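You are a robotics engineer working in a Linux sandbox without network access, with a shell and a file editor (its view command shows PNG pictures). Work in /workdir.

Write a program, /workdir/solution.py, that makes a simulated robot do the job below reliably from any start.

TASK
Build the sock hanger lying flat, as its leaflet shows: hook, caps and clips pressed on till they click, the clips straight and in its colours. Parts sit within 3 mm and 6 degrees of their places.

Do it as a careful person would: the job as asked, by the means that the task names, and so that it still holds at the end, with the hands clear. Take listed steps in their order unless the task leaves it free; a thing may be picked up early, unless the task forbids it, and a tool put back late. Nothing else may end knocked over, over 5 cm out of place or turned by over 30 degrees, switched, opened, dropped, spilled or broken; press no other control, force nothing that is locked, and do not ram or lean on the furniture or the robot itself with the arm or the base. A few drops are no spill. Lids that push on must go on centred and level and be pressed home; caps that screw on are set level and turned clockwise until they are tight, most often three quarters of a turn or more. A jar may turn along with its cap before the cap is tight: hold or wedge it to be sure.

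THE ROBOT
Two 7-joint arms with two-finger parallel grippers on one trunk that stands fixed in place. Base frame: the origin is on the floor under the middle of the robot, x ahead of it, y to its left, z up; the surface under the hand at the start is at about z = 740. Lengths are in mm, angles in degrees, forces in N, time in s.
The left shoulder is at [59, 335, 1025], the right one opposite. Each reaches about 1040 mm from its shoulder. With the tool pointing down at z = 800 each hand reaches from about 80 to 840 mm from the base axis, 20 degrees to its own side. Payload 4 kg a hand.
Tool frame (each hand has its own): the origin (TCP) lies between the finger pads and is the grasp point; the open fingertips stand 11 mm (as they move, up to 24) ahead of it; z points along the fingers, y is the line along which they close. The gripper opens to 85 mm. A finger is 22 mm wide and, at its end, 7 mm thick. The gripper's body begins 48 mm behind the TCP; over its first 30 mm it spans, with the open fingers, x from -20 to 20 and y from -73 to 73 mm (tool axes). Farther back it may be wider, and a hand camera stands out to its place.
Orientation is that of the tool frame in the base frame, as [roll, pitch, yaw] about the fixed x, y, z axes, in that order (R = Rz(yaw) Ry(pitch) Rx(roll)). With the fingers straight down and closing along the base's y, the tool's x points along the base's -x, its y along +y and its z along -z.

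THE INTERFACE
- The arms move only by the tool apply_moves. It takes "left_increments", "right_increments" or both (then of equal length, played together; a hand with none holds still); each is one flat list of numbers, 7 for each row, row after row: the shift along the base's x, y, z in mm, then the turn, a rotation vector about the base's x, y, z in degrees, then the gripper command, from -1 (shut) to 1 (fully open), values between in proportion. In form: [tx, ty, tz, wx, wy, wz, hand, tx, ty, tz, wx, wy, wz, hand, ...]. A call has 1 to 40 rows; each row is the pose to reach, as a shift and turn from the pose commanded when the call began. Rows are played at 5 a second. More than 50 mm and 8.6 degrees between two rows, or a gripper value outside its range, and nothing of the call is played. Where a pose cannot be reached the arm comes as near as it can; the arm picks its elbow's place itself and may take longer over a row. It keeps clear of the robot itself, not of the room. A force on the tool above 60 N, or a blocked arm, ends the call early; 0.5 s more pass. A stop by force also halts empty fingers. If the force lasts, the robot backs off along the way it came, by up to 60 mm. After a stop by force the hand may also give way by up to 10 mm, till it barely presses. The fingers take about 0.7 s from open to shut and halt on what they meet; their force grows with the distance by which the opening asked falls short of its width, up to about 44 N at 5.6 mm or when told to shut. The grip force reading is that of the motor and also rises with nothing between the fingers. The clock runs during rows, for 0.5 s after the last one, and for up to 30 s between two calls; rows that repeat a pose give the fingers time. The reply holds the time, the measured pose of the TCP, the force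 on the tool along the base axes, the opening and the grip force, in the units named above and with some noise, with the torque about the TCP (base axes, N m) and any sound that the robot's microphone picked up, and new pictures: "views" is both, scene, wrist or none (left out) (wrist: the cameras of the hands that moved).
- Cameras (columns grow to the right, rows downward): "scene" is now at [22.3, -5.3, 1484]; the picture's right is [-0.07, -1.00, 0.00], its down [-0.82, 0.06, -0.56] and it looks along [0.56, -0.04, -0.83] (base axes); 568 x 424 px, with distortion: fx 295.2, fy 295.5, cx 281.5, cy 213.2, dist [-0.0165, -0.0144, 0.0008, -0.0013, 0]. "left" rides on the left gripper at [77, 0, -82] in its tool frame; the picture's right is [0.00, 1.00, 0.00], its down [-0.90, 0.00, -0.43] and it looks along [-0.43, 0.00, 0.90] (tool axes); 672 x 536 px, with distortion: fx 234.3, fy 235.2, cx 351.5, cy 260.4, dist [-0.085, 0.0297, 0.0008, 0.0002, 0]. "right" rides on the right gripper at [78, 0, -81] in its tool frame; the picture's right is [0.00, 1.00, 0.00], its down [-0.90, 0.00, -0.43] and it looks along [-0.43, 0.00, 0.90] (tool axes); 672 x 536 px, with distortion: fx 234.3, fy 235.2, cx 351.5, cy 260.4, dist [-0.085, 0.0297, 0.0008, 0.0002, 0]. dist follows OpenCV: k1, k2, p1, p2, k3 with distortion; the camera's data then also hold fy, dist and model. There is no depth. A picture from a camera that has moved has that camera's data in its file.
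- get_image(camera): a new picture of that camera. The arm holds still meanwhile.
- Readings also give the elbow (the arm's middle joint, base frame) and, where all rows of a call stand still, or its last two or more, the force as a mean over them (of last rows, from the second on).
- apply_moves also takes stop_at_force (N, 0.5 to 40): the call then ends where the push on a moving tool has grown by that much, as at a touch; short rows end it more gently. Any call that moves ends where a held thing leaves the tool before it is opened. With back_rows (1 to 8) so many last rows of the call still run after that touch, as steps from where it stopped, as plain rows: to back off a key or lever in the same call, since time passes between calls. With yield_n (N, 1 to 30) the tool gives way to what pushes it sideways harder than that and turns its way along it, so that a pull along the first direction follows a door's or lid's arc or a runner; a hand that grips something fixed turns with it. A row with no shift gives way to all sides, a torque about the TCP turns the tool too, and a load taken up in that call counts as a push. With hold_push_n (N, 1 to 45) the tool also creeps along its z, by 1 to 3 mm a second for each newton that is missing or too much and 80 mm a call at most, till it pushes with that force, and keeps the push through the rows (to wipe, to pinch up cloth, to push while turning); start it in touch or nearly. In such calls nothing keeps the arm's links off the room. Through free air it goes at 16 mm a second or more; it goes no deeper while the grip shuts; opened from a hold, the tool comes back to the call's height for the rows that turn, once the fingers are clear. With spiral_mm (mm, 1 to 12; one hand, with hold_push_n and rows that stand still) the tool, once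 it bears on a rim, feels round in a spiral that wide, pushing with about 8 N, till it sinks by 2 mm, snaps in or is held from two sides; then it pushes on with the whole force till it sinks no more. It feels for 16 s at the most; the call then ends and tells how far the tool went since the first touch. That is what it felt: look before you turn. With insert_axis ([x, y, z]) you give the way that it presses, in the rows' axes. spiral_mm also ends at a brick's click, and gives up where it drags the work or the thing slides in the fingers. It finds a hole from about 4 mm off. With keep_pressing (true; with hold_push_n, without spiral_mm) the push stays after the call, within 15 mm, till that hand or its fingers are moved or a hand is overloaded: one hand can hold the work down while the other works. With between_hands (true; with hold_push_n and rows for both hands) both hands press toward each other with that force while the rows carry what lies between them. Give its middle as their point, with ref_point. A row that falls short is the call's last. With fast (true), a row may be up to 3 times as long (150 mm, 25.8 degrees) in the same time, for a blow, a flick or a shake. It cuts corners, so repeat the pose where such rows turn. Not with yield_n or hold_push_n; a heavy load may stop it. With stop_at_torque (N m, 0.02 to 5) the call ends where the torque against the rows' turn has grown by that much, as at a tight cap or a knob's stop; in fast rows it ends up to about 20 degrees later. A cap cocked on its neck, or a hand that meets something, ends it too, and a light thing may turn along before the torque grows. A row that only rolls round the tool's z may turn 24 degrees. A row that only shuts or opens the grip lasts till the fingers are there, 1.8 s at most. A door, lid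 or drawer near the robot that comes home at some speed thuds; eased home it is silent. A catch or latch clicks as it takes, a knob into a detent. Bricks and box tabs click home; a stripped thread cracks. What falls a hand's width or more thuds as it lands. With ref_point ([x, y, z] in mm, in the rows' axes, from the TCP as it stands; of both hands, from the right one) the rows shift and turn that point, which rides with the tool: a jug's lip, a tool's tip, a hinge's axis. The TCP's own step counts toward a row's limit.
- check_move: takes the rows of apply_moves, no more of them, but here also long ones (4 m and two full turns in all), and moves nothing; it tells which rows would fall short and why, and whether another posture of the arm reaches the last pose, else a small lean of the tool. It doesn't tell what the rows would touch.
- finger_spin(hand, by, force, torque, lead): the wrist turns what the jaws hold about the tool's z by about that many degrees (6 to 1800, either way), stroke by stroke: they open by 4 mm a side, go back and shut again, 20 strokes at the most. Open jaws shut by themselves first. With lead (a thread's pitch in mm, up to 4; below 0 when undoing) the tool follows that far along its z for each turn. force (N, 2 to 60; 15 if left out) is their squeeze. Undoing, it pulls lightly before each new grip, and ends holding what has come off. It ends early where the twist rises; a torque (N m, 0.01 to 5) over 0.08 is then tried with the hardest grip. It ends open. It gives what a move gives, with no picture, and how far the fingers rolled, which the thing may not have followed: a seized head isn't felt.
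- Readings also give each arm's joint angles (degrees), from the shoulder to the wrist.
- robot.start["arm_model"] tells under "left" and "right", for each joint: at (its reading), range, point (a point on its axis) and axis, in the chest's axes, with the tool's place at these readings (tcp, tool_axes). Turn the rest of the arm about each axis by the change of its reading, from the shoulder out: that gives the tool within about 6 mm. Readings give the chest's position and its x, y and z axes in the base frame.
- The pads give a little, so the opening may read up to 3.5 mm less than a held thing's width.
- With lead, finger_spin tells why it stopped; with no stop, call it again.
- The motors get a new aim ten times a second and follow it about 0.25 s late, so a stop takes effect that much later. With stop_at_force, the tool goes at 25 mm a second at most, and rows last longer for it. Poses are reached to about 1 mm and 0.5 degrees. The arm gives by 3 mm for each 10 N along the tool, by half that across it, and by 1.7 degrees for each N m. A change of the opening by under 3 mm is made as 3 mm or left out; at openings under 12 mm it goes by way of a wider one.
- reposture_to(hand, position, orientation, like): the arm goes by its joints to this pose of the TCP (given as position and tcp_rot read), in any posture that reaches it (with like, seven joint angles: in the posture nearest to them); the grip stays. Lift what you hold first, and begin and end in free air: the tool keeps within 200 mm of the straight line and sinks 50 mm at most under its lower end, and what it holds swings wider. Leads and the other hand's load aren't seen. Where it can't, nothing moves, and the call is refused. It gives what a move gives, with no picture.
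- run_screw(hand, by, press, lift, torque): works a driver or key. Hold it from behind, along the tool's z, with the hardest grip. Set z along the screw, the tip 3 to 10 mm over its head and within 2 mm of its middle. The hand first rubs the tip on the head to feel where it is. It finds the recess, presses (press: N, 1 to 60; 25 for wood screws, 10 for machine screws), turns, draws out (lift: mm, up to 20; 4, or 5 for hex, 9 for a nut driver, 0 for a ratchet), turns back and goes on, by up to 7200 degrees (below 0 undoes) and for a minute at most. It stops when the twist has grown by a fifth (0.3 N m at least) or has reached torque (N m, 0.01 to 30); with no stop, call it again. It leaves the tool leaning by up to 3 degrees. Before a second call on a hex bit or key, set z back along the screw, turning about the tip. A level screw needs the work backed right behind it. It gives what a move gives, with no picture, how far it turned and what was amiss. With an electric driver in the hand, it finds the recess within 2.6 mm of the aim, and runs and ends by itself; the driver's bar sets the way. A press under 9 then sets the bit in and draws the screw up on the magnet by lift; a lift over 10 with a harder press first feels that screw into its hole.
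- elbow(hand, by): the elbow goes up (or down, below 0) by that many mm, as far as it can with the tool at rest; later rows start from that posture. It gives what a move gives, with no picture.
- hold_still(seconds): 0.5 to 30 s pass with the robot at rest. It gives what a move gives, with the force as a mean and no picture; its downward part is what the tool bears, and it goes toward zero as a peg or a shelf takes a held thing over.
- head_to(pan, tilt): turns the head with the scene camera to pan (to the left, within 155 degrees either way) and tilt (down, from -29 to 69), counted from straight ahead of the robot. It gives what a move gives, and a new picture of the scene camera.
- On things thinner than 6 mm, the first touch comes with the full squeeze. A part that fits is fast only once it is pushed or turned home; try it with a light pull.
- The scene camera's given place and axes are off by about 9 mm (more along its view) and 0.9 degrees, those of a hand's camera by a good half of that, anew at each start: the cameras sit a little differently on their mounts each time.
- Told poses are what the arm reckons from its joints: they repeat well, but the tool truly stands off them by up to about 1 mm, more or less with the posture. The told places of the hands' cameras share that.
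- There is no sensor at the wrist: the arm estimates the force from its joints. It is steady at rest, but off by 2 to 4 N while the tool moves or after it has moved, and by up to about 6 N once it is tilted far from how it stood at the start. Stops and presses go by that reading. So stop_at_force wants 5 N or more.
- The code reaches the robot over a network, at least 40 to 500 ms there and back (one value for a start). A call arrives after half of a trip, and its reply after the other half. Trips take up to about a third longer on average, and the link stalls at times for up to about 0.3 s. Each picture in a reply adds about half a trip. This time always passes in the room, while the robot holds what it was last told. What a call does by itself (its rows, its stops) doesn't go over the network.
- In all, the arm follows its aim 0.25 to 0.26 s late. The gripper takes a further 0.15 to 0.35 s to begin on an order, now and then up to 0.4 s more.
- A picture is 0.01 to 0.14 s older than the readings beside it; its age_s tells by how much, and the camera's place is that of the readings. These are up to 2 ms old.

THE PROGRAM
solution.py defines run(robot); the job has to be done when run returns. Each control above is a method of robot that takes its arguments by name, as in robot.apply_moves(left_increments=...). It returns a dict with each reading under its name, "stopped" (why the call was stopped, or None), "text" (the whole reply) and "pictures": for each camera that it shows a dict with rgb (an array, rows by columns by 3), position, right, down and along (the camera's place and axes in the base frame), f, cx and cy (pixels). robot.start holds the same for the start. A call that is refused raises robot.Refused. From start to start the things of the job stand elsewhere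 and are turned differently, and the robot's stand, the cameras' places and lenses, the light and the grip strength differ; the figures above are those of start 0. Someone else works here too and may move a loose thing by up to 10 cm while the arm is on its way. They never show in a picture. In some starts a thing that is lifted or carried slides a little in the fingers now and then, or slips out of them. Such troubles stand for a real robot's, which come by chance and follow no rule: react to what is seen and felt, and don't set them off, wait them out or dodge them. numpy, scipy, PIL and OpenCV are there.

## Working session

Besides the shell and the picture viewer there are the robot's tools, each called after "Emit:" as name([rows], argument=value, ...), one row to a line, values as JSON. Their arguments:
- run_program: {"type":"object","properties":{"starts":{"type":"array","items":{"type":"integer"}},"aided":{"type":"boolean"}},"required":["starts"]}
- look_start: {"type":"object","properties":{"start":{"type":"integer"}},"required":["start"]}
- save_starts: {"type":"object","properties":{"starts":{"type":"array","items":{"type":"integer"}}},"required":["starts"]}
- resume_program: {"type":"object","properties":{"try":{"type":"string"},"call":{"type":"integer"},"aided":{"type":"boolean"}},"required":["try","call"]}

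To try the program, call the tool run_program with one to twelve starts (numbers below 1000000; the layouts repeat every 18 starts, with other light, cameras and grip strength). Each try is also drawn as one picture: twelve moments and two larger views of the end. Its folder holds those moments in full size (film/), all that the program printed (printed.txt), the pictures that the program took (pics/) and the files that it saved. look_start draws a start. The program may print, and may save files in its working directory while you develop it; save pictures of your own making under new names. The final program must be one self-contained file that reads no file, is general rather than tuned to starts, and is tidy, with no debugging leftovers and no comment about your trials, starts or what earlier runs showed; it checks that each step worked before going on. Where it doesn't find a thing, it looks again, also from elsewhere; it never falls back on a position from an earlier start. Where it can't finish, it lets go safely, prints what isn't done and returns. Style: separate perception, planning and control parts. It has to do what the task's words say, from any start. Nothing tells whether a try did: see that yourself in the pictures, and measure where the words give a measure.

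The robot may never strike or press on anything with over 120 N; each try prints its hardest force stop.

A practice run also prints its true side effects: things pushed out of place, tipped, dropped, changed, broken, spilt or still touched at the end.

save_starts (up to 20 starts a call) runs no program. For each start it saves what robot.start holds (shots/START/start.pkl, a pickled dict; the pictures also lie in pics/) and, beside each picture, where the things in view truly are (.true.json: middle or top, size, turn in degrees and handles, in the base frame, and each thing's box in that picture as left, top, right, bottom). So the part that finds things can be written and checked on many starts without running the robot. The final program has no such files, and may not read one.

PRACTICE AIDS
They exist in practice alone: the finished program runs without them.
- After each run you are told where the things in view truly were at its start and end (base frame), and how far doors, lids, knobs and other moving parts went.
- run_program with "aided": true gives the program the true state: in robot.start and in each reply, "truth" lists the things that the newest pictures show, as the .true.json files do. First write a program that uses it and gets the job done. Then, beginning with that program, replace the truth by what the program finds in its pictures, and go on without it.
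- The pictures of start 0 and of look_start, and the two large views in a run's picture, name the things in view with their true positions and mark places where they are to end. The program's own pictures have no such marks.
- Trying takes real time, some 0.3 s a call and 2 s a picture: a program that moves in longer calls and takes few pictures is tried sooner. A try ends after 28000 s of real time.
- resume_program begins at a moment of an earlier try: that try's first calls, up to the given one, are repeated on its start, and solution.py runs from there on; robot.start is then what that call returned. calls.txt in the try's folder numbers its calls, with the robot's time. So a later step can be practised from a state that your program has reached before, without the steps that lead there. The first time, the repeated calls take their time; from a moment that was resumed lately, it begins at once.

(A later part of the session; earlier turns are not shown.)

```bash
cd /workdir && ./sm 023_start10 0 90
```

```text
98:red clip r0 [520 15 h175] [y-5 p8 r-0] w18 o44) -> [651 -168 h0]
126:red clip r0 [596 249 h97] [y97 p8 r-0] w18 o44) -> [663 239 h0]
149:blue clip r0 [584 -56 h48] [y48 p8 r-0] w18 o44) -> [759 191 h0]
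173:teal hook r0 [812 -187 740 h-52] [y-52 p28 r-0] w15 o31) -> <the hook>
190: > press_with_fingertips <the hook>
219:teal bar r0 [474 35 h0] [y90 p8 r-0] w27 o53) -> [543 35 h0]
248:grey link r0 [757 -409 748 h166 t17] [y-13 p8 r-0] w15 o41) -> [706 -384 h0]
271:grey link r0 [706 -383 h1] [y1 p12 r-0] w12 o28) -> <the right link>
312:grey link r0 [771 476 h17 t16] [y17 p8 r-0] w15 o41) -> [705 455 h0]
335:grey link r0 [705 455 h-0] [y-0 p12 r-0] w12 o28) -> <the left link>
342: !! TROUBLE  row 1 (left hand): the held thing left the tool
367:grey link r0 [705 455 h-0] [y-0 p12 r-0] w12 o28) -> <the left link>
406:black cap r0 [744 302 h0] [y-0 p12 r-0] w16 o32) -> <the frame's left cap>
442:black cap r0 [824 200 740 h0] [y-0 p12 r-0] w16 o32) -> <the bar's left cap>
478:black cap r0 [716 -204 h0] [y-0 p12 r-0] w16 o32) -> <the frame's right cap>
514:black cap r0 [799 -19 740 h0] [y-30 p20 r-0] w16 o26) -> <the bar's right cap>
549:red clip r0 [664 239 h0] [y0 p12 r-0] w18 o34) -> <the frame's clip 1>
584:blue clip r0 [760 191 h0] [y0 p12 r-0] w18 o34) -> <the frame's clip 3>
619:blue clip r0 [535 328 h107] [y107 p12 r-0] w18 o34) -> <the frame's clip 4>
654:red clip r0 [599 448 h91] [y91 p12 r-0] w18 o34) -> <the frame's clip 6>
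690:yellow clip r0 [611 -351 h-60] [y-60 p12 r-0] w18 o34) -> <the frame's clip 5>
725:yellow clip r0 [480 -276 h43] [y43 p4 r-0] w18 o34) -> <the frame's clip 2>
760:red clip r0 [541 -162 h-8] [y-8 p12 r-0] w18 o34) -> <the bar's clip 5>
796:blue clip r0 [515 -222 h-7] [y-7 p4 r-0] w18 o34) -> <the bar's clip 6>
831:red clip r0 [651 -168 h0] [y0 p12 r-0] w18 o34) -> <the bar's clip 2>
867:yellow clip r0 [521 -437 h-62] [y-62 p12 r-0] w18 o34) -> <the bar's clip 4>
881: !! TROUBLE  row 1 (right hand): the held thing left the tool
906:yellow clip r0 [685 10 763 h-1 t10] [y-1 p8 r-0] w18 o44) -> [579 -24 h0]
929:yellow clip r0 [579 -25 h-0] [y-0 p12 r-0] w18 o34) -> <the bar's clip 4>
966:blue clip r0 [425 425 740 h94] [y93 p-4 r-10] w18 o44) -> [603 407 h0]
995:blue clip r0 [604 406 h-2] [y-2 p12 r-0] w18 o34) -> <the bar's clip 1>
1005: !! TROUBLE the fingers have no room at the bar's clip 1 -> [603 407 h0]
1011: !! TROUBLE  row 8 (left hand): the held thing left the tool
1036:blue clip r0 [615 374 h27] [y27 p12 r-0] w18 o34) -> <the bar's clip 1>
1046: !! TROUBLE the fingers have no room at the bar's clip 1 -> [615 359 h0]
1079:yellow clip r0 [430 249 740 h-85] [y-85 p-4 r10] w15 o41) -> [603 263 h0]
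1104:yellow clip r0 [603 262 h0] [y0 p12 r-0] w18 o34) -> <the bar's clip 3>
1139:blue clip r0 [615 359 h-0] [y-0 p12 r-0] w18 o34) -> <the bar's clip 1>
1149: !! TROUBLE the fingers have no room at the bar's clip 1 -> [615 359 h0]
1182:blue clip r0 [615 359 h0] [y0 p12 r-0] w18 o34) -> <the bar's clip 1>
1192: !! TROUBLE the fingers have no room at the bar's clip 1 -> [615 359 h0]
1225:blue clip r0 [615 359 h-0] [y-0 p12 r-0] w18 o34) -> <the bar's clip 1>
1235: !! TROUBLE the fingers have no room at the bar's clip 1 -> [615 359 h0]
1268:blue clip r0 [615 359 h0] [y0 p12 r-0] w18 o34) -> <the bar's clip 1>
1278: !! TROUBLE the fingers have no room at the bar's clip 1 -> [615 359 h0]
1311:blue clip r0 [616 359 h0] [y0 p12 r-0] w18 o34) -> <the bar's clip 1>
1321: !! TROUBLE the fingers have no room at the bar's clip 1 -> [615 359 h0]
1327: !! TROUBLE  row 6 (left hand): the held thing left the tool
1352:blue clip r0 [618 300 h37] [y37 p12 r-0] w18 o34) -> <the bar's clip 1>
1362: !! TROUBLE the fingers have no room at the bar's clip 1 -> [627 275 h0]
1395:blue clip r0 [628 275 h-0] [y-0 p12 r-0] w18 o34) -> <the bar's clip 1>
1460:INSPECTED hook 0 -0 h-0; left link None; frame's left cap -0 -0 h-0; frame's clip 1 0 -0 h0; frame's clip 2 -0 -0 h0; frame's clip 3 0 -0 h0; right link 2 12 h-15; f
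1461:> straighten <the right link> 16
1501:!! TROUBLE the work has moved
1502:!! TROUBLE too much went wrong
1506:END 740 calls 1194 s; cpu 78
```

```bash
cd /workdir && ./lg 023_start10 g 'track (bar|frame)' | cut -c1-120 | awk 'NR%1==0' | sed -n 1,90p
```

```text
84: track frame 0.99 [640.0 35.3 h0.0] moved [0.6 -0.0 0.0 h-0.0]
85: track frame 0.99 [640.0 35.3 h0.0] moved [-0.0 -0.0 0.0 h0.0]
182: track frame 0.96 [639.5 35.3 h0.0] moved [-0.5 0.1 0.0 h-0.0]
194: track frame 0.96 [639.0 35.7 h-0.0] moved [-0.6 0.3 0.0 h-0.0]
206: track frame 0.96 [639.8 36.0 h0.2] moved [0.8 0.3 0.0 h0.2]
280: track frame 0.99 [640.4 36.7 h0.3] moved [0.6 0.7 0.0 h0.1]
281: track bar 0.97 [544.2 36.7 h-0.0] moved [0.1 0.3 -0.0 h0.1]
299: track frame 0.98 [640.8 37.0 h0.5] moved [0.4 0.3 0.0 h0.2]
349: track frame 0.97 [641.1 35.9 h0.5] moved [0.3 -1.1 0.0 h-0.0]
350: track bar 0.96 [545.5 35.8 h0.2] moved [1.3 -0.9 0.0 h0.2]
351: track frame 0.97 [641.2 35.9 h0.5] moved [0.0 -0.0 0.0 h0.0]
352: track bar 0.96 [545.5 35.8 h0.2] moved [0.0 -0.1 0.0 h0.0]
376: track frame 0.97 [640.9 34.8 h0.4] moved [-0.2 -1.1 0.0 h-0.1]
377: track bar 0.96 [544.6 35.6 h0.2] moved [-0.9 -0.2 0.0 h0.0]
394: track frame 0.97 [641.5 34.5 h0.1] moved [0.6 -0.4 0.0 h-0.3]
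415: track frame 0.95 [641.3 34.0 h0.2] moved [-0.2 -0.5 0.0 h0.1]
431: track frame 0.95 [641.5 32.9 h0.2] moved [0.2 -1.1 0.0 h0.0]
451: track bar 0.93 [544.7 34.4 h0.2] moved [0.2 -1.1 0.0 h-0.0]
466: track bar 0.94 [545.8 33.7 h0.1] moved [1.0 -0.8 0.0 h-0.1]
487: track frame 0.97 [641.3 35.9 h0.2] moved [-0.1 3.0 0.0 h-0.0]
502: track frame 0.96 [642.2 36.5 h0.5] moved [0.8 0.6 0.0 h0.3]
523: track bar 0.97 [545.1 34.1 h0.1] moved [-0.7 0.5 0.0 h0.0]
538: track bar 0.94 [545.4 34.6 h0.2] moved [0.3 0.5 0.0 h0.0]
558: track frame 0.93 [642.6 33.9 h0.5] moved [0.4 -2.6 0.0 h-0.0]
573: track frame 0.94 [643.7 33.6 h0.4] moved [1.1 -0.2 0.0 h-0.1]
593: track frame 0.89 [643.6 33.9 h0.3] moved [-0.1 0.3 0.0 h-0.1]
608: track frame 0.90 [644.1 33.1 h0.3] moved [0.5 -0.8 0.0 h-0.0]
628: track frame 0.88 [644.1 33.4 h0.3] moved [0.0 0.4 0.0 h-0.0]
643: track frame 0.91 [645.3 32.3 h0.4] moved [1.3 -1.1 0.0 h0.1]
663: track frame 0.93 [645.2 32.6 h0.4] moved [-0.1 0.3 0.0 h-0.0]
678: track frame 0.93 [645.5 32.5 h0.5] moved [0.3 -0.1 0.0 h0.1]
699: track frame 0.92 [645.8 33.7 h0.5] moved [0.3 1.3 0.0 h0.0]
714: track frame 0.92 [646.9 34.7 h0.7] moved [1.1 0.9 0.0 h0.3]
734: track frame 0.93 [647.0 34.5 h0.7] moved [0.1 -0.2 0.0 h-0.0]
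749: track frame 0.90 [648.1 35.3 h0.4] moved [1.1 0.8 0.0 h-0.3]
769: track bar 0.97 [550.1 34.8 h0.4] moved [4.7 0.1 0.0 h0.3]
785: track bar 0.94 [551.4 35.6 h0.7] moved [1.3 0.8 0.0 h0.2]
805: track bar 0.93 [551.2 35.4 h0.7] moved [-0.3 -0.3 0.0 h-0.0]
820: track bar 0.94 [552.4 36.0 h1.1] moved [1.2 0.6 0.0 h0.4]
840: track bar 0.96 [552.2 36.8 h1.1] moved [-0.2 0.8 0.0 h0.1]
856: track bar 0.94 [553.1 37.9 h0.9] moved [0.9 1.1 0.0 h-0.2]
876: track bar 0.92 [553.0 37.1 h0.9] moved [-0.1 -0.8 0.0 h0.0]
888: track frame 0.08 [648.1 35.3 h0.4] moved [-0.0 0.0 0.0 h-0.0]
889: track bar 0.01 [553.0 37.1 h0.9] moved [0.0 0.0 0.0 h-0.0]
890: track frame 0.94 [766.3 39.3 h19.5] moved [-0.3 -0.0 0.0 h-0.0]
891: track bar 0.93 [668.7 35.1 h19.1] moved [-0.1 -0.5 0.0 h0.0]
938: track bar 0.90 [668.8 35.3 h19.1] moved [0.1 0.1 0.0 h0.0]
954: track bar 0.89 [670.0 35.7 h19.4] moved [1.3 0.0 0.0 h0.3]
1004: track bar 0.91 [669.7 35.0 h19.4] moved [-0.4 -0.6 0.0 h0.0]
1018: track frame 0.94 [766.2 38.6 h19.3] moved [-0.3 -0.6 0.0 h-0.2]
1019: track bar 0.94 [670.1 35.3 h19.3] moved [0.4 0.1 0.0 h-0.1]
1020: track frame 0.94 [766.2 38.6 h19.3] moved [0.0 0.0 0.0 h0.0]
1021: track bar 0.94 [670.1 35.2 h19.3] moved [-0.0 -0.0 0.0 h-0.0]
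1045: track bar 0.90 [669.8 35.0 h19.3] moved [-0.4 -0.1 0.0 h0.1]
1062: track frame 0.94 [766.2 38.8 h19.3] moved [0.1 0.1 0.0 h0.0]
1063: track bar 0.95 [670.1 35.7 h19.3] moved [0.6 0.6 0.0 h-0.1]
1064: track frame 0.94 [766.2 38.8 h19.3] moved [-0.0 0.0 0.0 h0.0]
1065: track bar 0.94 [670.1 35.8 h19.3] moved [0.0 0.1 0.0 h0.0]
1113: track bar 0.91 [669.6 34.8 h19.3] moved [-0.8 -0.8 0.0 h0.1]
1128: track bar 0.89 [670.2 34.7 h19.3] moved [0.5 -0.3 0.0 h-0.0]
1148: track bar 0.90 [669.9 34.9 h19.3] moved [-0.2 0.2 0.0 h-0.0]
1165: track frame 0.93 [766.7 38.6 h19.3] moved [0.5 -0.3 0.0 h-0.0]
1166: track bar 0.94 [670.6 35.4 h19.2] moved [0.8 0.2 0.0 h-0.1]
1167: track frame 0.93 [766.8 38.6 h19.3] moved [0.0 0.0 0.0 h-0.0]
1168: track bar 0.94 [670.6 35.3 h19.2] moved [-0.0 -0.1 0.0 h0.0]
1191: track bar 0.90 [669.9 35.0 h19.3] moved [-0.8 -0.1 0.0 h0.1]
1208: track frame 0.93 [766.7 39.1 h19.3] moved [0.1 0.5 0.0 h0.0]
1209: track bar 0.94 [670.6 35.6 h19.2] moved [0.8 0.3 0.0 h-0.1]
1210: track frame 0.94 [766.7 39.1 h19.3] moved [0.0 -0.0 0.0 h0.0]
1211: track bar 0.94 [670.6 35.5 h19.3] moved [0.0 -0.0 0.0 h0.0]
1234: track bar 0.90 [670.0 34.9 h19.4] moved [-0.8 -0.4 0.0 h0.1]
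1251: track frame 0.94 [766.6 38.6 h19.3] moved [-0.3 -0.4 0.0 h-0.0]
1252: track bar 0.94 [670.4 35.6 h19.3] moved [0.6 0.5 0.0 h-0.1]
1253: track frame 0.94 [766.6 38.7 h19.3] moved [0.0 0.1 0.0 h-0.0]
1254: track bar 0.94 [670.4 35.7 h19.3] moved [0.0 0.1 0.0 h-0.0]
1277: track bar 0.91 [669.8 34.7 h19.3] moved [-0.8 -0.8 0.0 h0.1]
1294: track frame 0.94 [766.6 39.0 h19.3] moved [0.1 0.3 0.0 h0.0]
1295: track bar 0.93 [670.4 35.6 h19.3] moved [0.8 0.7 0.0 h-0.1]
1296: track frame 0.94 [766.6 39.1 h19.3] moved [-0.0 0.0 0.0 h0.0]
1297: track bar 0.94 [670.4 35.7 h19.3] moved [0.0 0.0 0.0 h-0.0]
1320: track bar 0.89 [670.1 34.9 h19.4] moved [-0.6 -0.6 0.0 h0.1]
1334: track frame 0.94 [766.9 38.8 h19.3] moved [0.2 -0.4 0.0 h0.0]
1335: track bar 0.94 [670.8 35.2 h19.3] moved [0.8 0.1 0.0 h-0.1]
1336: track frame 0.94 [766.9 38.7 h19.3] moved [0.0 -0.0 0.0 h-0.0]
1337: track bar 0.94 [670.8 35.2 h19.3] moved [-0.0 0.0 0.0 h-0.0]
1361: track bar 0.88 [670.0 34.9 h19.3] moved [-0.8 -0.0 0.0 h0.1]
1378: track frame 0.94 [766.8 38.7 h19.3] moved [-0.1 0.0 0.0 h0.0]
1379: track bar 0.95 [670.6 35.4 h19.3] moved [0.7 0.2 0.0 h-0.1]
1380: track frame 0.95 [766.8 38.7 h19.3] moved [0.0 -0.0 0.0 h-0.0]
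1381: track bar 0.94 [670.6 35.4 h19.3] moved [-0.0 -0.0 0.0 h0.0]
```

```bash
cd /workdir && ./lg 023_start10 862 935; ./lg 023_start10 1455 1506
```

```text
 #441 picture 442_right
 observe view442 [ 501.31 -402.24 756.47] 110 (0.3s)
 fresh yellow clip r0 [521.1 -437.9 h-62.2] s0.71 moved [-0.24 1.23 0. ]
< next_plan Plan(right G(yellow clip r0 [521.1 -437.9 h-62.2] s0.71 tool[508.8 -414.5 777.8 y-62.2 p12.0 r-0.0] w18.6 o34.6) -> <the bar's clip 4>) (0.0s)
> pick G(yellow clip r0 [521.1 -437.9 h-62.2] s0.71 tool[508.8 -414.5 777.8 y-62.2 p12.0 r-0.0] w18.6 o34.6)
 #442 751s r 5 [509.7 -414.0 801.4 y-62.1 p12.1 r0.1] F [-0. -2. 2.] w34.8
 #443 753s r 7 [508.7 -414.8 777.7 y-62.1 p12.1 r0.1] F [ 0. -1. 1.] w34.8 s8
 #444 754s r 1 [508.8 -414.7 778.0 y-62.1 p12.1 r0.1] F [ 0. -1. 1.] w18.4
 #445 756s r 6 [508.6 -414.0 820.1 y-62.1 p12.1 r0.1] F [-2. -1. -1.] w18.4
> mount <the bar's clip 4>
 #446 760s r 14 [511.0 14.3 800.3 y0.9 p12.1 r0.2] F [-0. 1. 0.] w18.4
 #447 picture 448_right
 held yellow clip r0 [536.9 14.6 771.3 h1.3 t0.6] s0.69 moved [-0.43 -0.08 -0.44] [-0.05 0.61 0.44]
 track bar 0.92 [553.0 37.1 h0.9] moved [-0.1 -0.8 0.0 h0.0]
 #448 761s r 2 [527.3 14.2 800.1 y0.6 p12.7 r0.2] F [-0. -0. 0.] w18.4
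 > thread [527.2 14.0 789.2 y0.6 p12.7 r0.2] [527.2 14.0 778.2 y0.6 p12.7 r0.2] 3
 #449 762s r 2 [525.7 13.8 788.8 y0.6 p12.6 r0.1] F [-2. 0. 1.] w16.4
 #450 763s r 5 [527.1 13.4 790.5 y0.6 p12.7 r0.2] F [-1. -0. -0.] w0.0 STOP e tool
 !! TROUBLE the right arm was stopped: stopped in row 1 (right hand): the held thing left the tool
> recover
 #451 764s r 1 [527.0 13.4 790.3 y0.6 p12.7 r0.2] F [-1. -0. -1.] w0.0
 #452 765s r 3 [527.1 13.4 817.5 y0.6 p12.7 r0.2] F [ 0. -1. -1.] w0.0
 > review
 #453 766s r 5 [586.9 34.2 942.7 y-0.2 p10.0 r-0.2] F [-1. 0. -0.] w85.2
 #454 picture 455_right
 track frame 0.08 [648.1 35.3 h0.4] moved [-0.0 0.0 0.0 h-0.0]
 track bar 0.01 [553.0 37.1 h0.9] moved [0.0 0.0 0.0 h-0.0]
 track frame 0.94 [766.3 39.3 h19.5] moved [-0.3 -0.0 0.0 h-0.0]
 track bar 0.93 [668.7 35.1 h19.1] moved [-0.1 -0.5 0.0 h0.0]
 observe view455 [608.07 34.95 749.47] 240 (0.3s)
 new yellow clip r0 [686.0 10.2 763.1 h-1.2 t10.3] s0.77
 #455 769s r 4 [527.8 13.7 875.5 y0.0 p11.9 r0.1] F [2. 1. 0.] w85.2
 #456 picture 457_right
 observe view457 [527.1 13.4 749.47] 170 (0.3s)
< next_plan Plan(right G(yellow clip r0 [686.3 10.2 763.1 h-1.4 t10.3] s0.70 tool[659.9 10.5 785.5 y-1.4 p8.0 r-0.0] w18.7 o44.7) -> [579.8 -24.8 h0.0]) (0.3s)
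> look_at yellow clip r0 [686.3 10.2 763.1 h-1.4 t10.3] s0.70 -1.39
 #457 771s r 4 [634.2 11.2 845.0 y-1.2 p12.2 r0.2] F [ 0. -0. 0.] w85.2
 #458 picture 459_right
 observe view459 [643.71 11.09 762.56] 110 (0.3s)
 fresh yellow clip r0 [685.6 10.3 763.1 h-1.4 t10.3] s0.73 moved [-0.68 0.17 0. ]
< next_plan Plan(right G(yellow clip r0 [685.6 10.3 763.1 h-1.4 t10.3] s0.73 tool[659.3 10.7 785.1 y-1.4 p8.0 r-0.0] w18.7 o44.7) -> [579.8 -24.8 h0.0]) (0.3s)
> pick G(yellow clip r0 [685.6 10.3 763.1 h-1.4 t10.3] s0.73 tool[659.3 10.7 785.1 y-1.4 p8.0 r-0.0] w18.7 o44.7)
 #459 774s r 5 [658.9 11.0 808.7 y-1.6 p7.9 r-0.1] F [2. 0. 2.] w45.2
 #460 776s r 7 [658.9 11.0 785.0 y-1.6 p7.9 r-0.1] F [ 1. -0. 1.] w45.2 s8
 #461 777s r 1 [659.0 11.1 785.3 y-1.2 p8.0 r-0.1] F [ 1. -0. 2.] w18.4
 #462 779s r 6 [659.1 11.2 827.6 y-1.2 p8.0 r-0.1] F [0. 0. 0.] w18.4
> lay_down [579.8 -24.8 h0.0]
 #463 780s r 4 [557.2 -25.8 817.5 y0.2 p-2.2 r0.2] F [ 1. -0. -1.] w18.4
 #464 picture 465_right
 held yellow clip r0 [581.2 -25.2 790.9 h0.3 t0.2] s0.75 moved [ 1.75 0.29 -0.06] [-0.11 0.09 0.28]
 observe view465 [537.78 -24.82 756.47] 100 (0.0s)
 #465 782s r 2 [556.0 -24.9 797.3 y0.3 p-2.1 r0.2] F [-0. 0. 2.] w18.4
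 #466 784s r 7 [555.7 -25.0 776.6 y-0.2 p-2.1 r0.1] F [0. 0. 2.] w18.4 s8
 #467 785s r 1 [555.7 -25.0 776.5 y-0.2 p-2.2 r0.1] F [ 0. -0. 2.] w27.6
 #468 787s r 6 [555.9 -25.1 815.5 y-0.2 p-2.1 r0.1] F [0. 1. 0.] w27.6
< next_plan Plan(right G(yellow clip r0 [579.8 -24.6 h-0.1] s0.73 tool[553.3 -24.6 777.8 y-0.1 p12.0 r-0.0] w18.6 o34.6) -> <the bar's clip 4>) (0.0s)
> look_at yellow clip r0 [579.8 -24.6 h-0.1] s0.73 -0.14
 #469 789s r 3 [527.7 -24.4 839.5 y-0.3 p11.7 r-0.2] F [0. 0. 1.] w85.2
 #470 picture 471_right
 observe view471 [537.76 -24.54 756.47] 110 (0.2s)
 fresh yellow clip r0 [579.9 -25.4 h-0.7] s0.68 moved [ 0.1 -0.75 0. ]
< next_plan Plan(right G(yellow clip r0 [579.9 -25.4 h-0.7] s0.68 tool[553.4 -25.1 777.8 y-0.7 p12.0 r-0.0] w18.6 o34.6) -> <the bar's clip 4>) (0.0s)
> pick G(yellow clip r0 [579.9 -25.4 h-0.7] s0.68 tool[553.4 -25.1 777.8 y-0.7 p12.0 r-0.0] w18.6 o34.6)
 #471 791s r 5 [553.4 -25.0 801.4 y-0.8 p12.1 r-0.2] F [ 2. -1. 2.] w34.4
 #472 793s r 7 [553.1 -25.0 777.4 y-0.8 p12.1 r-0.2] F [ 2. -0. 1.] w34.4 s8
 #473 794s r 1 [553.1 -25.0 777.6 y-0.3 p12.1 r-0.2] F [ 2. -1. 1.] w18.4
 #474 796s r 6 [553.3 -24.7 819.7 y-0.3 p12.1 r-0.2] F [ 0. 0. -1.] w18.4
> mount <the bar's clip 4>
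 #475 798s r 7 [636.2 -0.7 800.1 y19.3 p12.3 r-0.1] F [ 0. -0. 1.] w18.4
seat the bar's left cap [0.5 0.1 0.0 h0.0]
seat the bar's clip 1 [0.7 0.2 0.0 h0.7]
seat the bar's clip 2 [0.5 -0.2 0.0 h0.2]
seat the bar's clip 3 [0.5 -0.5 0.0 h0.2]
seat the bar's clip 4 [0.6 -0.4 0.0 h-0.3]
INSPECTED hook 0.1 -0.3 h-0.3; left link None; frame's left cap -0.1 -0.4 h-0.0; frame's clip 1 0.0 -0.0 h0.0; frame's clip 2 -0.0 -0.2 h0.5; frame's clip 3 0.3 -0.5 h0.2
> straighten <the right link> 16.69
 #721 1168s l 12 [249.7 399.2 1000.1 y-0.1 p0.1 r0.1] F [ 2. 0. -0.] w85.2
 #722 1172s r 15 [769.0 -121.5 816.9 y19.4 p12.0 r0.1] F [-1. -0. -0.] w85.2
 #723 1173s r 1 [768.7 -121.5 816.8 y19.4 p12.0 r0.1] F [-1. -0. -1.] w85.2
 #724 picture 725_right
 track frame 0.96 [766.9 39.9 h19.5] moved [1.4 2.5 0.0 h0.3]
 seat the right link None
 #725 1174s r 1 [768.7 -121.5 816.9 y19.4 p12.0 r0.1] F [-1. -0. -1.] w54.0
 #726 1175s r 2 [769.7 -118.1 805.3 y19.4 p12.0 r0.1] F [ 0. -1. 1.] w54.0
 #727 1177s r 7 [769.8 -118.5 788.0 y19.4 p12.0 r0.1] F [-0. 0. 2.] w54.0 s8
 #728 1179s r 1 [770.1 -118.6 788.4 y19.4 p12.0 r0.2] F [-0. 0. 2.] w12.0
 #729 1181s r 1 [769.8 -118.5 787.4 y19.4 p12.0 r0.2] F [ 0. -0. 2.] w21.2
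 #730 1182s r 6 [769.1 -118.4 817.0 y19.4 p12.0 r0.2] F [-0. -0. 0.] w21.2
#731 1185s r 5 [776.1 41.7 841.4 y19.1 p21.5 r1.2] F [0. 0. 1.] w85.2
#732 picture 733_right
track frame 0.93 [767.3 38.8 h19.8] moved [-0.0 -1.1 0.0 h0.3]
track bar 0.00 [669.6 34.1 h19.1] moved [0.0 0.0 0.0 h0.0]
seat the hook [0.7 0.2 0.0 h-0.4]
#733 1187s r 5 [646.0 87.4 853.8 y19.8 p12.1 r-0.3] F [ 1. 1. -0.] w85.2
#734 picture 735_right
track frame 0.94 [767.4 39.0 h19.8] moved [0.2 0.1 0.0 h-0.0]
track bar 0.52 [667.3 33.6 h19.6] moved [-2.3 0.3 0.0 h0.5]
seat the left link [0.2 0.7 0.0 h-0.1]
seat the frame's left cap [0.4 0.7 0.0 h-0.0]
seat the frame's clip 1 [0.3 0.6 0.0 h0.1]
seat the frame's clip 2 [0.0 -0.2 0.0 h0.3]
seat the frame's clip 3 [0.6 -0.8 0.0 h0.2]
#735 1189s r 5 [703.1 -74.0 853.0 y19.8 p12.0 r0.2] F [ 1. -1. 1.] w85.2
#736 picture 737_right
track frame 0.92 [767.5 39.3 h19.8] moved [0.2 0.2 0.0 h0.1]
track bar 0.44 [667.3 33.6 h19.6] moved [0.0 0.0 0.0 h-0.0]
seat the right link [0.6 0.0 0.0 h-0.8]
seat the frame's right cap [0.4 -0.8 0.0 h0.0]
seat the frame's clip 4 [0.5 0.9 0.0 h0.2]
seat the frame's clip 5 [0.1 0.1 0.0 h-0.5]
seat the frame's clip 6 [0.3 -0.6 0.0 h0.8]
#737 1190s r 3 [622.6 -102.2 853.4 y19.8 p12.1 r0.2] F [ 1. -0. 0.] w85.2
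#738 picture 739_right
track frame 0.93 [767.0 39.0 h19.9] moved [-0.6 -0.1 0.0 h0.0]
track bar 0.48 [667.3 33.6 h19.6] moved [0.0 0.0 0.0 h-0.0]
!! TROUBLE the work has moved
!! TROUBLE too much went wrong
> withdraw
 #739 1192s r 2 [623.0 -101.8 853.5 y19.8 p12.0 r0.2] F [ 1. -0. 0.] w85.2
 #740 1195s r 13 [249.6 -399.7 999.5 y0.1 p-0.1 r-0.2] F [1. 0. 1.] w85.2
END 740 calls 1194.9 s; cpu 78
```

```bash
cd /workdir && d=$(ls -d runs/*023_start10*); echo $d; ls $d; ls $d/pics | sed -n 1,200p | tr '\n' ' ' | cut -c1-2500; cat $d/printed.txt
```

```text
runs/023_start10
calls.txt
film
film.png
log.txt
looks.pkl
pics
printed.txt
solution.py
000_left.json 000_left.png 000_right.json 000_right.png 000_scene.json 000_scene.png 004_right.json 004_right.png 008_left.json 008_left.png 012_left.json 012_left.png 014_left.json 014_left.png 016_left.json 016_left.png 019_left.json 019_left.png 021_left.json 021_left.png 024_left.json 024_left.png 026_left.json 026_left.png 030_right.json 030_right.png 032_right.json 032_right.png 035_right.json 035_right.png 038_right.json 038_right.png 040_right.json 040_right.png 042_right.json 042_right.png 045_right.json 045_right.png 047_right.json 047_right.png 050_right.json 050_right.png 053_right.json 053_right.png 055_right.json 055_right.png 067_right.json 067_right.png 077_left.json 077_left.png 085_left.json 085_left.png 092_left.json 092_left.png 099_left.json 099_left.png 108_right.json 108_right.png 115_right.json 115_right.png 124_right.json 124_right.png 133_right.json 133_right.png 137_right.json 137_right.png 144_right.json 144_right.png 151_right.json 151_right.png 153_right.json 153_right.png 160_right.json 160_right.png 167_right.json 167_right.png 173_right.json 173_right.png 185_right.json 185_right.png 189_left.json 189_left.png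 195_left.json 195_left.png 202_left.json 202_left.png 212_left.json 212_left.png 214_left.json 214_left.png 216_left.json 216_left.png 223_left.json 223_left.png 233_left.json 233_left.png 235_left.json 235_left.png 242_left.json 242_left.png 254_left.json 254_left.png 256_left.json 256_left.png 262_left.json 262_left.png 273_left.json 273_left.png 276_right.json 276_right.png 283_right.json 283_right.png 294_right.json 294_right.png 297_left.json 297_left.png 303_left.json 303_left.png 314_left.json 314_left.png 316_left.json 316_left.png 322_left.json 322_left.png 333_left.json 333_left.png 335_left.json 335_left.png 341_left.json 341_left.png 352_left.json 352_left.png 354_left.json 354_left.png 361_left.json 361_left.png 371_left.json 371_left.png 373_left.json 373_left.png 380_left.json 380_left.png 390_left.json 390_left.png 393_right.json 393_right.png 400_right.json 400_right.png 410_right.json 410_right.png 412_right.json 412_right.png 418_right.json 418_right.png 429_right.json 429_right.png 431_right.json 431_right.png 437_right.json 437_right.png 449_right.json 449_right.png 451_right.json 451_right.png 457_right.json 457_right.png 467_right.json 467_right.png 469_right.json 469_right.png 476_right.json 476_right.png 487_right.json 487_right.png 489_right.json 489_right.png 496_right.json 496_right.png 503
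Trouble: the left arm was stopped: stopped in row 1 (left hand): the held thing left the tool; the commanded pose is now the measured one
Trouble: the right arm was stopped: stopped in row 1 (right hand): the held thing left the tool; the commanded pose is now the measured one
Trouble: the fingers have no room at the bar's clip 1
Trouble: the left arm was stopped: stopped in row 8 (left hand): the held thing left the tool; the commanded pose is now the measured one
Trouble: the fingers have no room at the bar's clip 1
Trouble: the fingers have no room at the bar's clip 1
Trouble: the fingers have no room at the bar's clip 1
Trouble: the fingers have no room at the bar's clip 1
Trouble: the fingers have no room at the bar's clip 1
Trouble: the fingers have no room at the bar's clip 1
Trouble: the left arm was stopped: stopped in row 6 (left hand): the held thing left the tool; the commanded pose is now the measured one
Trouble: the fingers have no room at the bar's clip 1
Trouble: the work has moved
Stopped: too much went wrong
Not done: the straight seat of the left link, the straight seat of the right link, the straight seat of the bar
```

View /workdir/runs/023_start10/film.png

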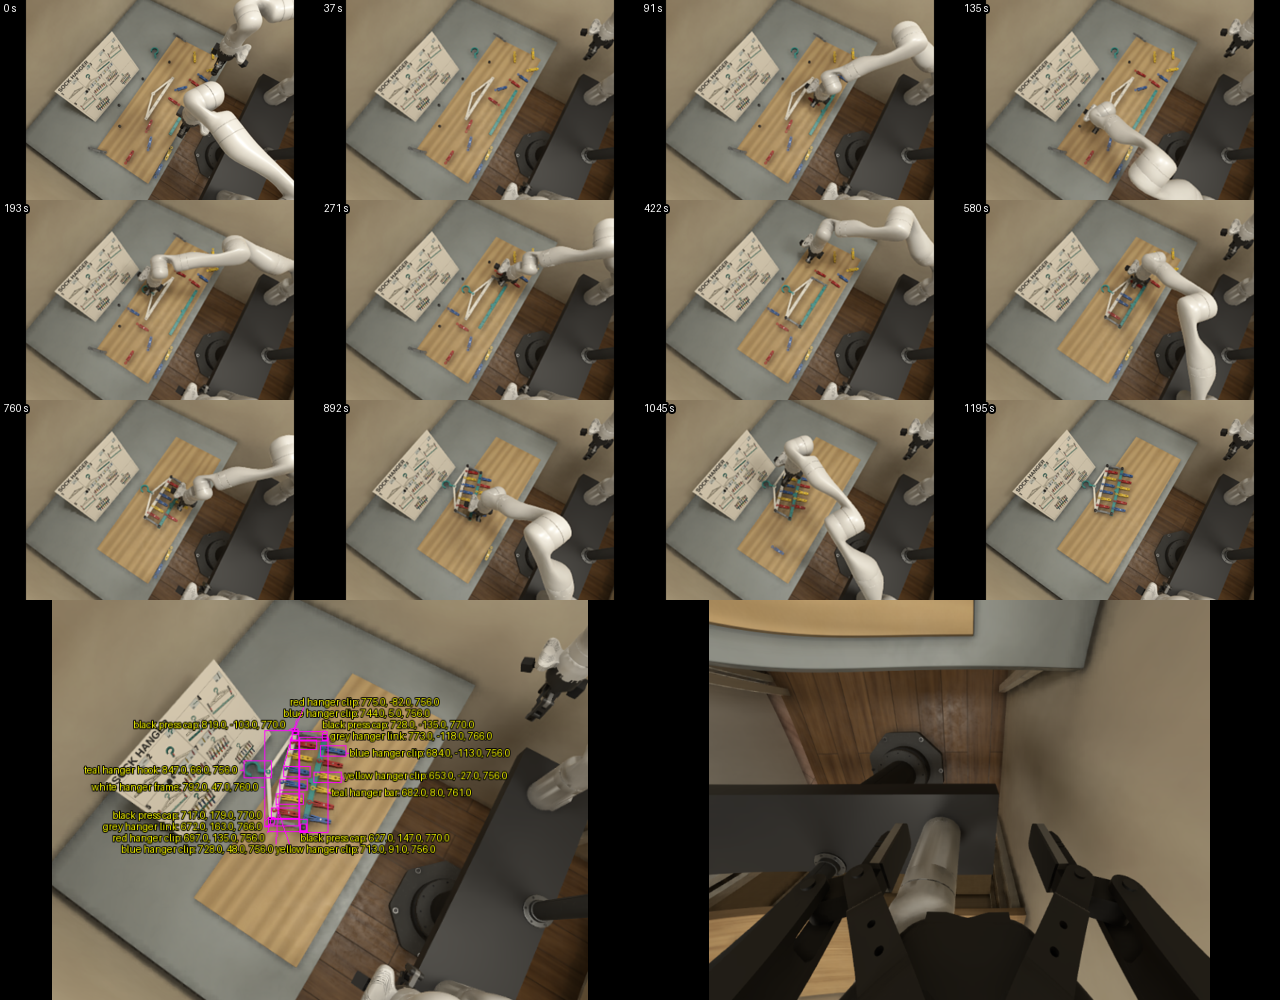

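```bash
cd /workdir && for r in $(ls -d runs/02[0-3]* runs/01[5-9]*); do [ -f $r/log.txt ] && grep -nE -B3 "held thing left|slipped" $r/log.txt | grep -E '^[0-9]+[-:] *(#|>)' | sed -E "s/ +/ /g" | cut -c1-130 | sed "s|^|${r#runs/} |"; done | head -120
```

```text
015_start1 609- #322 552s r 8 [616.2 -190.8 778.1 y0.5 p12.0 r0.3] F [ 1.3 -1.5 -0.2] w34.5 {'stop_at_force': 10} 
015_start1 610- #323 554s r 1 [616.2 -190.8 778.3 y0.5 p12.0 r0.3] F [ 1.3 -1.4 -0.1] w18.5 
015_start1 611- #324 555s r 6 [617.1 -190.9 820.1 y0.6 p12.0 r0.3] F [ 2.4 0.5 -0.5] w0.0 STOP e tool; the commanded pose is now the measured
015_start1 1120- #590 976s l 8 [584.5 348.1 777.7 y1.3 p11.6 r0.2] F [-0.7 -0.3 0.8] w34.5 {'stop_at_force': 10} 
015_start1 1121- #591 977s l 1 [584.5 348.2 777.8 y0.8 p11.6 r0.2] F [-0.7 -0. 1. ] w18.5 
015_start1 1122- #592 979s l 6 [583.8 348.3 819.7 y0.8 p11.6 r0.2] F [-1.7 1.1 0.9] w0.0 STOP e tool; the commanded pose is now the measured 
018_start1 962- #505 849s r 8 [526.5 -315.7 777.2 y111.3 p12.0 r0.1] F [ 1. 1. -0.] w34.8 {'stop_at_force': 8} 
018_start1 963- #506 850s r 1 [526.6 -315.7 777.4 y111.3 p12.0 r0.1] F [1. 1. 0.] w18.5 
018_start1 964- #507 852s r 6 [526.4 -315.6 819.7 y111.3 p12.0 r0.1] F [0. 0. 0.] w0.0 STOP e tool; the commanded pose is now the measured on
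019_start3 106- #51 114s r 3 [541.4 139.5 880.0 y67.6 p8.0 r-0.1] F [ 2. -0. -1.] w18.4 
019_start3 107- #52 116s r reposture_to [541.6 139.5 879.7 y67.6 p7.8 r-0.0] F [ 2. 1. -1.] w18.4 
019_start3 108- #53 120s r 16 [617.6 -115.0 819.7 y178.6 p8.3 r-0.3] F [1. 1. 1.] w0.0 STOP e tool; the commanded pose is now the measured on
019_start3 961- #497 987s r 7 [444.7 -337.3 826.5 y-46.5 p8.1 r0.1] F [ 2. 2. -0.] w18.4 
019_start3 962-> lay_down [533.0 -178.5 749.0 h0.1 t0.0]
019_start3 963- #498 989s r 9 [511.7 -178.1 817.4 y0.1 p-2.5 r-0.1] F [ 0. -0. -1.] w0.0 STOP e tool; the commanded pose is now the measured 
019_start3 1202- #628 1226s l 2 [515.4 -205.0 801.7 y-23.6 p7.9 r-55.4] F [ 0. -3. 2.] w0.0 STOP e tool; the commanded pose is now the measur
019_start3 1280- #666 1295s l 7 [504.0 -229.9 782.6 y-25.7 p14.0 r0.1] F [-3. -1. 1.] w40.4 {'stop_at_force': 8} 
019_start3 1281- #667 1297s l 1 [504.0 -230.0 783.1 y-25.7 p14.1 r0.1] F [-3. -1. 1.] w13.7 
019_start3 1282- #668 1299s l 6 [504.0 -230.3 825.2 y-25.7 p14.0 r0.1] F [-1. -1. -1.] w0.0 STOP e tool; the commanded pose is now the measur
019_start3 2387- #1282 2422s l 6 [504.5 -229.9 825.2 y-25.0 p14.1 r0.2] F [-1. -0. -1.] w13.7 
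019_start3 2388-> lay_down [529.5 -232.1 760.6 h-29.9 t35.0]
019_start3 2389- #1283 2423s l 3 [505.0 -229.6 879.3 y-25.0 p14.0 r0.2] F [-1. -2. -2.] w0.0 STOP e tool; the commanded pose is now the measu
019_start3 2569- #1379 2595s l 6 [504.8 -230.1 824.5 y-25.2 p14.0 r-0.2] F [ 0. -2. -1.] w13.9 
019_start3 2570-> lay_down [529.5 -232.1 760.6 h-29.9 t35.0]
019_start3 2571- #1380 2597s l 3 [504.3 -229.7 880.4 y-25.2 p14.0 r-0.2] F [-1. -2. -2.] w0.0 STOP e tool; the commanded pose is now the meas
019_start3 3706- #1999 3793s l 7 [511.2 -200.3 781.0 y-2.8 p-0.3 r-0.0] F [-1. 0. 2.] w40.4 {'stop_at_force': 8} 
019_start3 3707- #2000 3794s l 1 [511.1 -200.2 781.1 y-2.8 p0.2 r-0.2] F [-1. 0. 0.] w13.9 
019_start3 3708- #2001 3797s l 6 [511.7 -200.3 823.0 y-2.8 p0.2 r-0.2] F [ 0. 1. -0.] w0.0 STOP e tool; the commanded pose is now the measure
019_start4 1148- #592 1203s l 7 [575.3 163.5 780.8 y9.5 p-0.1 r0.1] F [-1. 1. 1.] w40.0 {'stop_at_force': 8} 
019_start4 1149- #593 1204s l 1 [575.3 163.4 781.2 y9.5 p-0.1 r0.0] F [-1. 1. 1.] w13.5 
019_start4 1150- #594 1206s l 6 [574.8 163.2 823.1 y9.5 p-0.1 r0.0] F [-0. 0. 1.] w0.0 STOP e tool; the commanded pose is now the measured on
019_start4 2077- #1076 2159s r 7 [567.6 -487.2 780.6 y-6.0 p-0.2 r0.1] F [-2. -1. -1.] w40.0 {'stop_at_force': 8} 
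019_start4 2078- #1077 2161s r 1 [567.7 -487.3 780.9 y-6.1 p-0.2 r0.1] F [-2. -1. -1.] w14.0 
019_start4 2079- #1078 2163s r 6 [567.7 -487.6 822.6 y-6.1 p-0.2 r0.2] F [-2. 2. -3.] w0.0 STOP e tool; the commanded pose is now the measure
019_start4 2548- #1320 2634s r 8 [580.1 -481.6 780.8 y9.8 p-0.0 r-0.1] F [-2. 0. -1.] w39.5 {'stop_at_force': 8} 
019_start4 2549- #1321 2636s r 1 [580.1 -481.6 780.7 y9.8 p-0.0 r-0.1] F [-2. 0. -1.] w14.0 
019_start4 2550- #1322 2638s r 6 [580.0 -481.7 822.4 y9.8 p-0.0 r-0.1] F [-2. 2. -0.] w0.0 STOP e tool; the commanded pose is now the measure
019_start4 3508- #1822 3614s r 6 [590.7 -484.5 822.6 y8.3 p0.0 r-0.1] F [-0. 2. -3.] w13.5 
019_start4 3509-> lay_down [612.9 -474.1 760.3 h1.3 t35.0]
019_start4 3510- #1823 3617s r 9 [589.0 -460.0 837.7 y1.8 p-0.4 r-55.0] F [-0. -1. -6.] w0.0 STOP e tool; the commanded pose is now the measu
019_start5 262-> recover
019_start5 263- #137 254s r 4 [841.8 -503.9 816.3 y-92.0 p31.2 r15.9] F [-2. -2. 2.] w0.0 STOP e tool; the commanded pose is now the measured
019_start5 336-> recover
019_start5 337- #170 320s r 4 [840.6 -500.4 812.1 y-86.0 p41.5 r10.7] F [-1. -1. 0.] w0.0 STOP e tool; the commanded pose is now the measured
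019_start6 737- #399 739s l 6 [539.6 385.5 819.4 y91.2 p11.9 r-0.2] F [ 0. 0. -1.] w18.4 
019_start6 738-> mount <the frame's clip 4>
019_start6 739- #400 741s l 16 [614.0 63.2 818.5 y30.1 p12.2 r-0.0] F [ 2. -3. 0.] w0.0 STOP e tool; the commanded pose is now the measured o
019_start6 767- #410 755s l 8 [606.2 159.4 776.5 y67.9 p11.8 r0.2] F [ 0. 2. -1.] w34.4 {'stop_at_force': 8} 
019_start6 768- #411 756s l 1 [606.3 159.4 776.8 y67.9 p11.8 r0.2] F [ 0. 2. -1.] w18.4 
019_start6 769- #412 758s l 6 [605.9 160.2 819.0 y67.9 p11.8 r0.2] F [ 1. 0. -1.] w0.0 STOP e tool; the commanded pose is now the measured on
019_start6 1065- #569 1028s r 6 [655.9 -396.6 818.9 y1.5 p11.9 r0.2] F [-1. 2. -0.] w18.4 
019_start6 1066-> mount <the bar's clip 1>
019_start6 1067- #570 1030s r 15 [630.6 -283.5 819.0 y1.6 p12.0 r0.1] F [-0. 1. -0.] w0.0 STOP e tool; the commanded pose is now the measured
019_start9 942- #485 985s r 6 [657.8 -136.0 820.2 y29.9 p12.3 r-0.1] F [ 2. -2. -1.] w18.4 
019_start9 943-> mount <the bar's clip 6>
019_start9 944- #486 987s r 9 [450.1 -77.3 820.0 y0.3 p12.2 r0.0] F [ 0. 1. -2.] w0.0 STOP e tool; the commanded pose is now the measured one
021_start11 369- #225 482s r 3 [478.7 -151.9 863.3 y-91.5 p58.1 r0.4] F [ 1. 0. -4.] w12.0 
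021_start11 370- #226 490s r 32 [476.6 -178.4 862.5 y61.2 p-39.1 r-0.3] F [ 0. -1. -2.] w12.0 
021_start11 371- #227 491s r 7 [475.7 -184.0 862.5 y89.7 p-56.9 r-0.3] F [-1. 0. -2.] w0.0 STOP e tool; the commanded pose is now the measured
021_start11 501- #304 655s l 7 [370.3 393.1 775.9 y-32.1 p0.1 r0.0] F [1. 1. 1.] w46.4 {'stop_at_force': 8} 
021_start11 502- #305 656s l 1 [370.5 393.1 776.1 y-32.1 p0.1 r0.0] F [0. 1. 1.] w17.6 
021_start11 503- #306 658s l 7 [370.5 393.1 824.4 y-32.1 p0.2 r0.1] F [ 1. 1. -2.] w0.0 STOP e tool; the commanded pose is now the measured on
022_start11 180- #98 191s r 6 [690.7 -464.7 816.7 y-102.1 p58.0 r0.2] F [ 0. -1. -4.] w12.0 
022_start11 181-> lay_down [445.1 -444.3 803.2 y-120.0 p-65.0 r-0.0]
022_start11 182- #99 193s r 3 [690.7 -464.8 880.4 y-102.1 p58.0 r0.2] F [ 0. 1. -1.] w0.0 STOP e tool; the commanded pose is now the measured 
022_start11 298- #170 340s r 7 [458.9 -419.9 781.7 y60.7 p0.0 r-0.0] F [0. 0. 1.] w38.4 {'stop_at_force': 8} 
022_start11 299- #171 342s r 1 [458.9 -419.9 781.9 y60.7 p0.1 r-0.0] F [-0. 0. 1.] w12.0 
022_start11 300- #172 344s r 6 [458.6 -419.8 823.6 y60.7 p0.1 r-0.0] F [-0. -0. -0.] w0.0 STOP e tool; the commanded pose is now the measured 
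023_start10 339- #174 318s l 6 [703.7 456.1 819.7 y-0.0 p12.1 r-0.1] F [ 2. -1. 0.] w9.2 
023_start10 340-> mount <the left link>
023_start10 341- #175 318s l 11 [698.2 447.3 819.5 y0.0 p12.2 r-0.0] F [ 1. 1. -1.] w0.0 STOP e tool; the commanded pose is now the measured o
023_start10 878- > thread [527.2 14.0 789.2 y0.6 p12.7 r0.2] [527.2 14.0 778.2 y0.6 p12.7 r0.2] 3
023_start10 879- #449 762s r 2 [525.7 13.8 788.8 y0.6 p12.6 r0.1] F [-2. 0. 1.] w16.4 
023_start10 880- #450 763s r 5 [527.1 13.4 790.5 y0.6 p12.7 r0.2] F [-1. -0. -0.] w0.0 STOP e tool; the commanded pose is now the measured one
023_start10 1008- #516 869s l 3 [592.0 131.1 821.1 y19.5 p12.2 r-0.1] F [ 2. -1. -1.] w18.4 
023_start10 1009- > lay_down [603.5 407.2 749.5 h0.0 t0.0]
023_start10 1010- #517 872s l 8 [576.9 406.8 819.6 y0.7 p11.0 r-0.2] F [ 1. 1. -2.] w0.0 STOP e tool; the commanded pose is now the measured o
023_start10 1324- #665 1090s l 3 [593.1 130.8 821.0 y19.1 p12.1 r-0.0] F [ 2. -1. -0.] w18.4 
023_start10 1325- > lay_down [615.5 359.2 749.5 h0.0 t0.0]
023_start10 1326- #666 1092s l 7 [589.9 331.9 819.9 y2.8 p11.3 r-0.5] F [ 1. -0. 0.] w0.0 STOP e tool; the commanded pose is now the measured 
023_start8 665- #342 631s r 8 [648.1 -120.3 777.0 y0.4 p12.0 r0.0] F [1. 1. 3.] w34.3 {'stop_at_force': 8} 
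023_start8 666- #343 633s r 1 [648.1 -120.3 777.0 y0.4 p12.0 r0.0] F [1. 1. 3.] w18.3 
023_start8 667- #344 635s r 6 [647.8 -120.3 819.3 y0.3 p12.0 r0.0] F [0. 2. 0.] w0.0 STOP e tool; the commanded pose is now the measured one 
```

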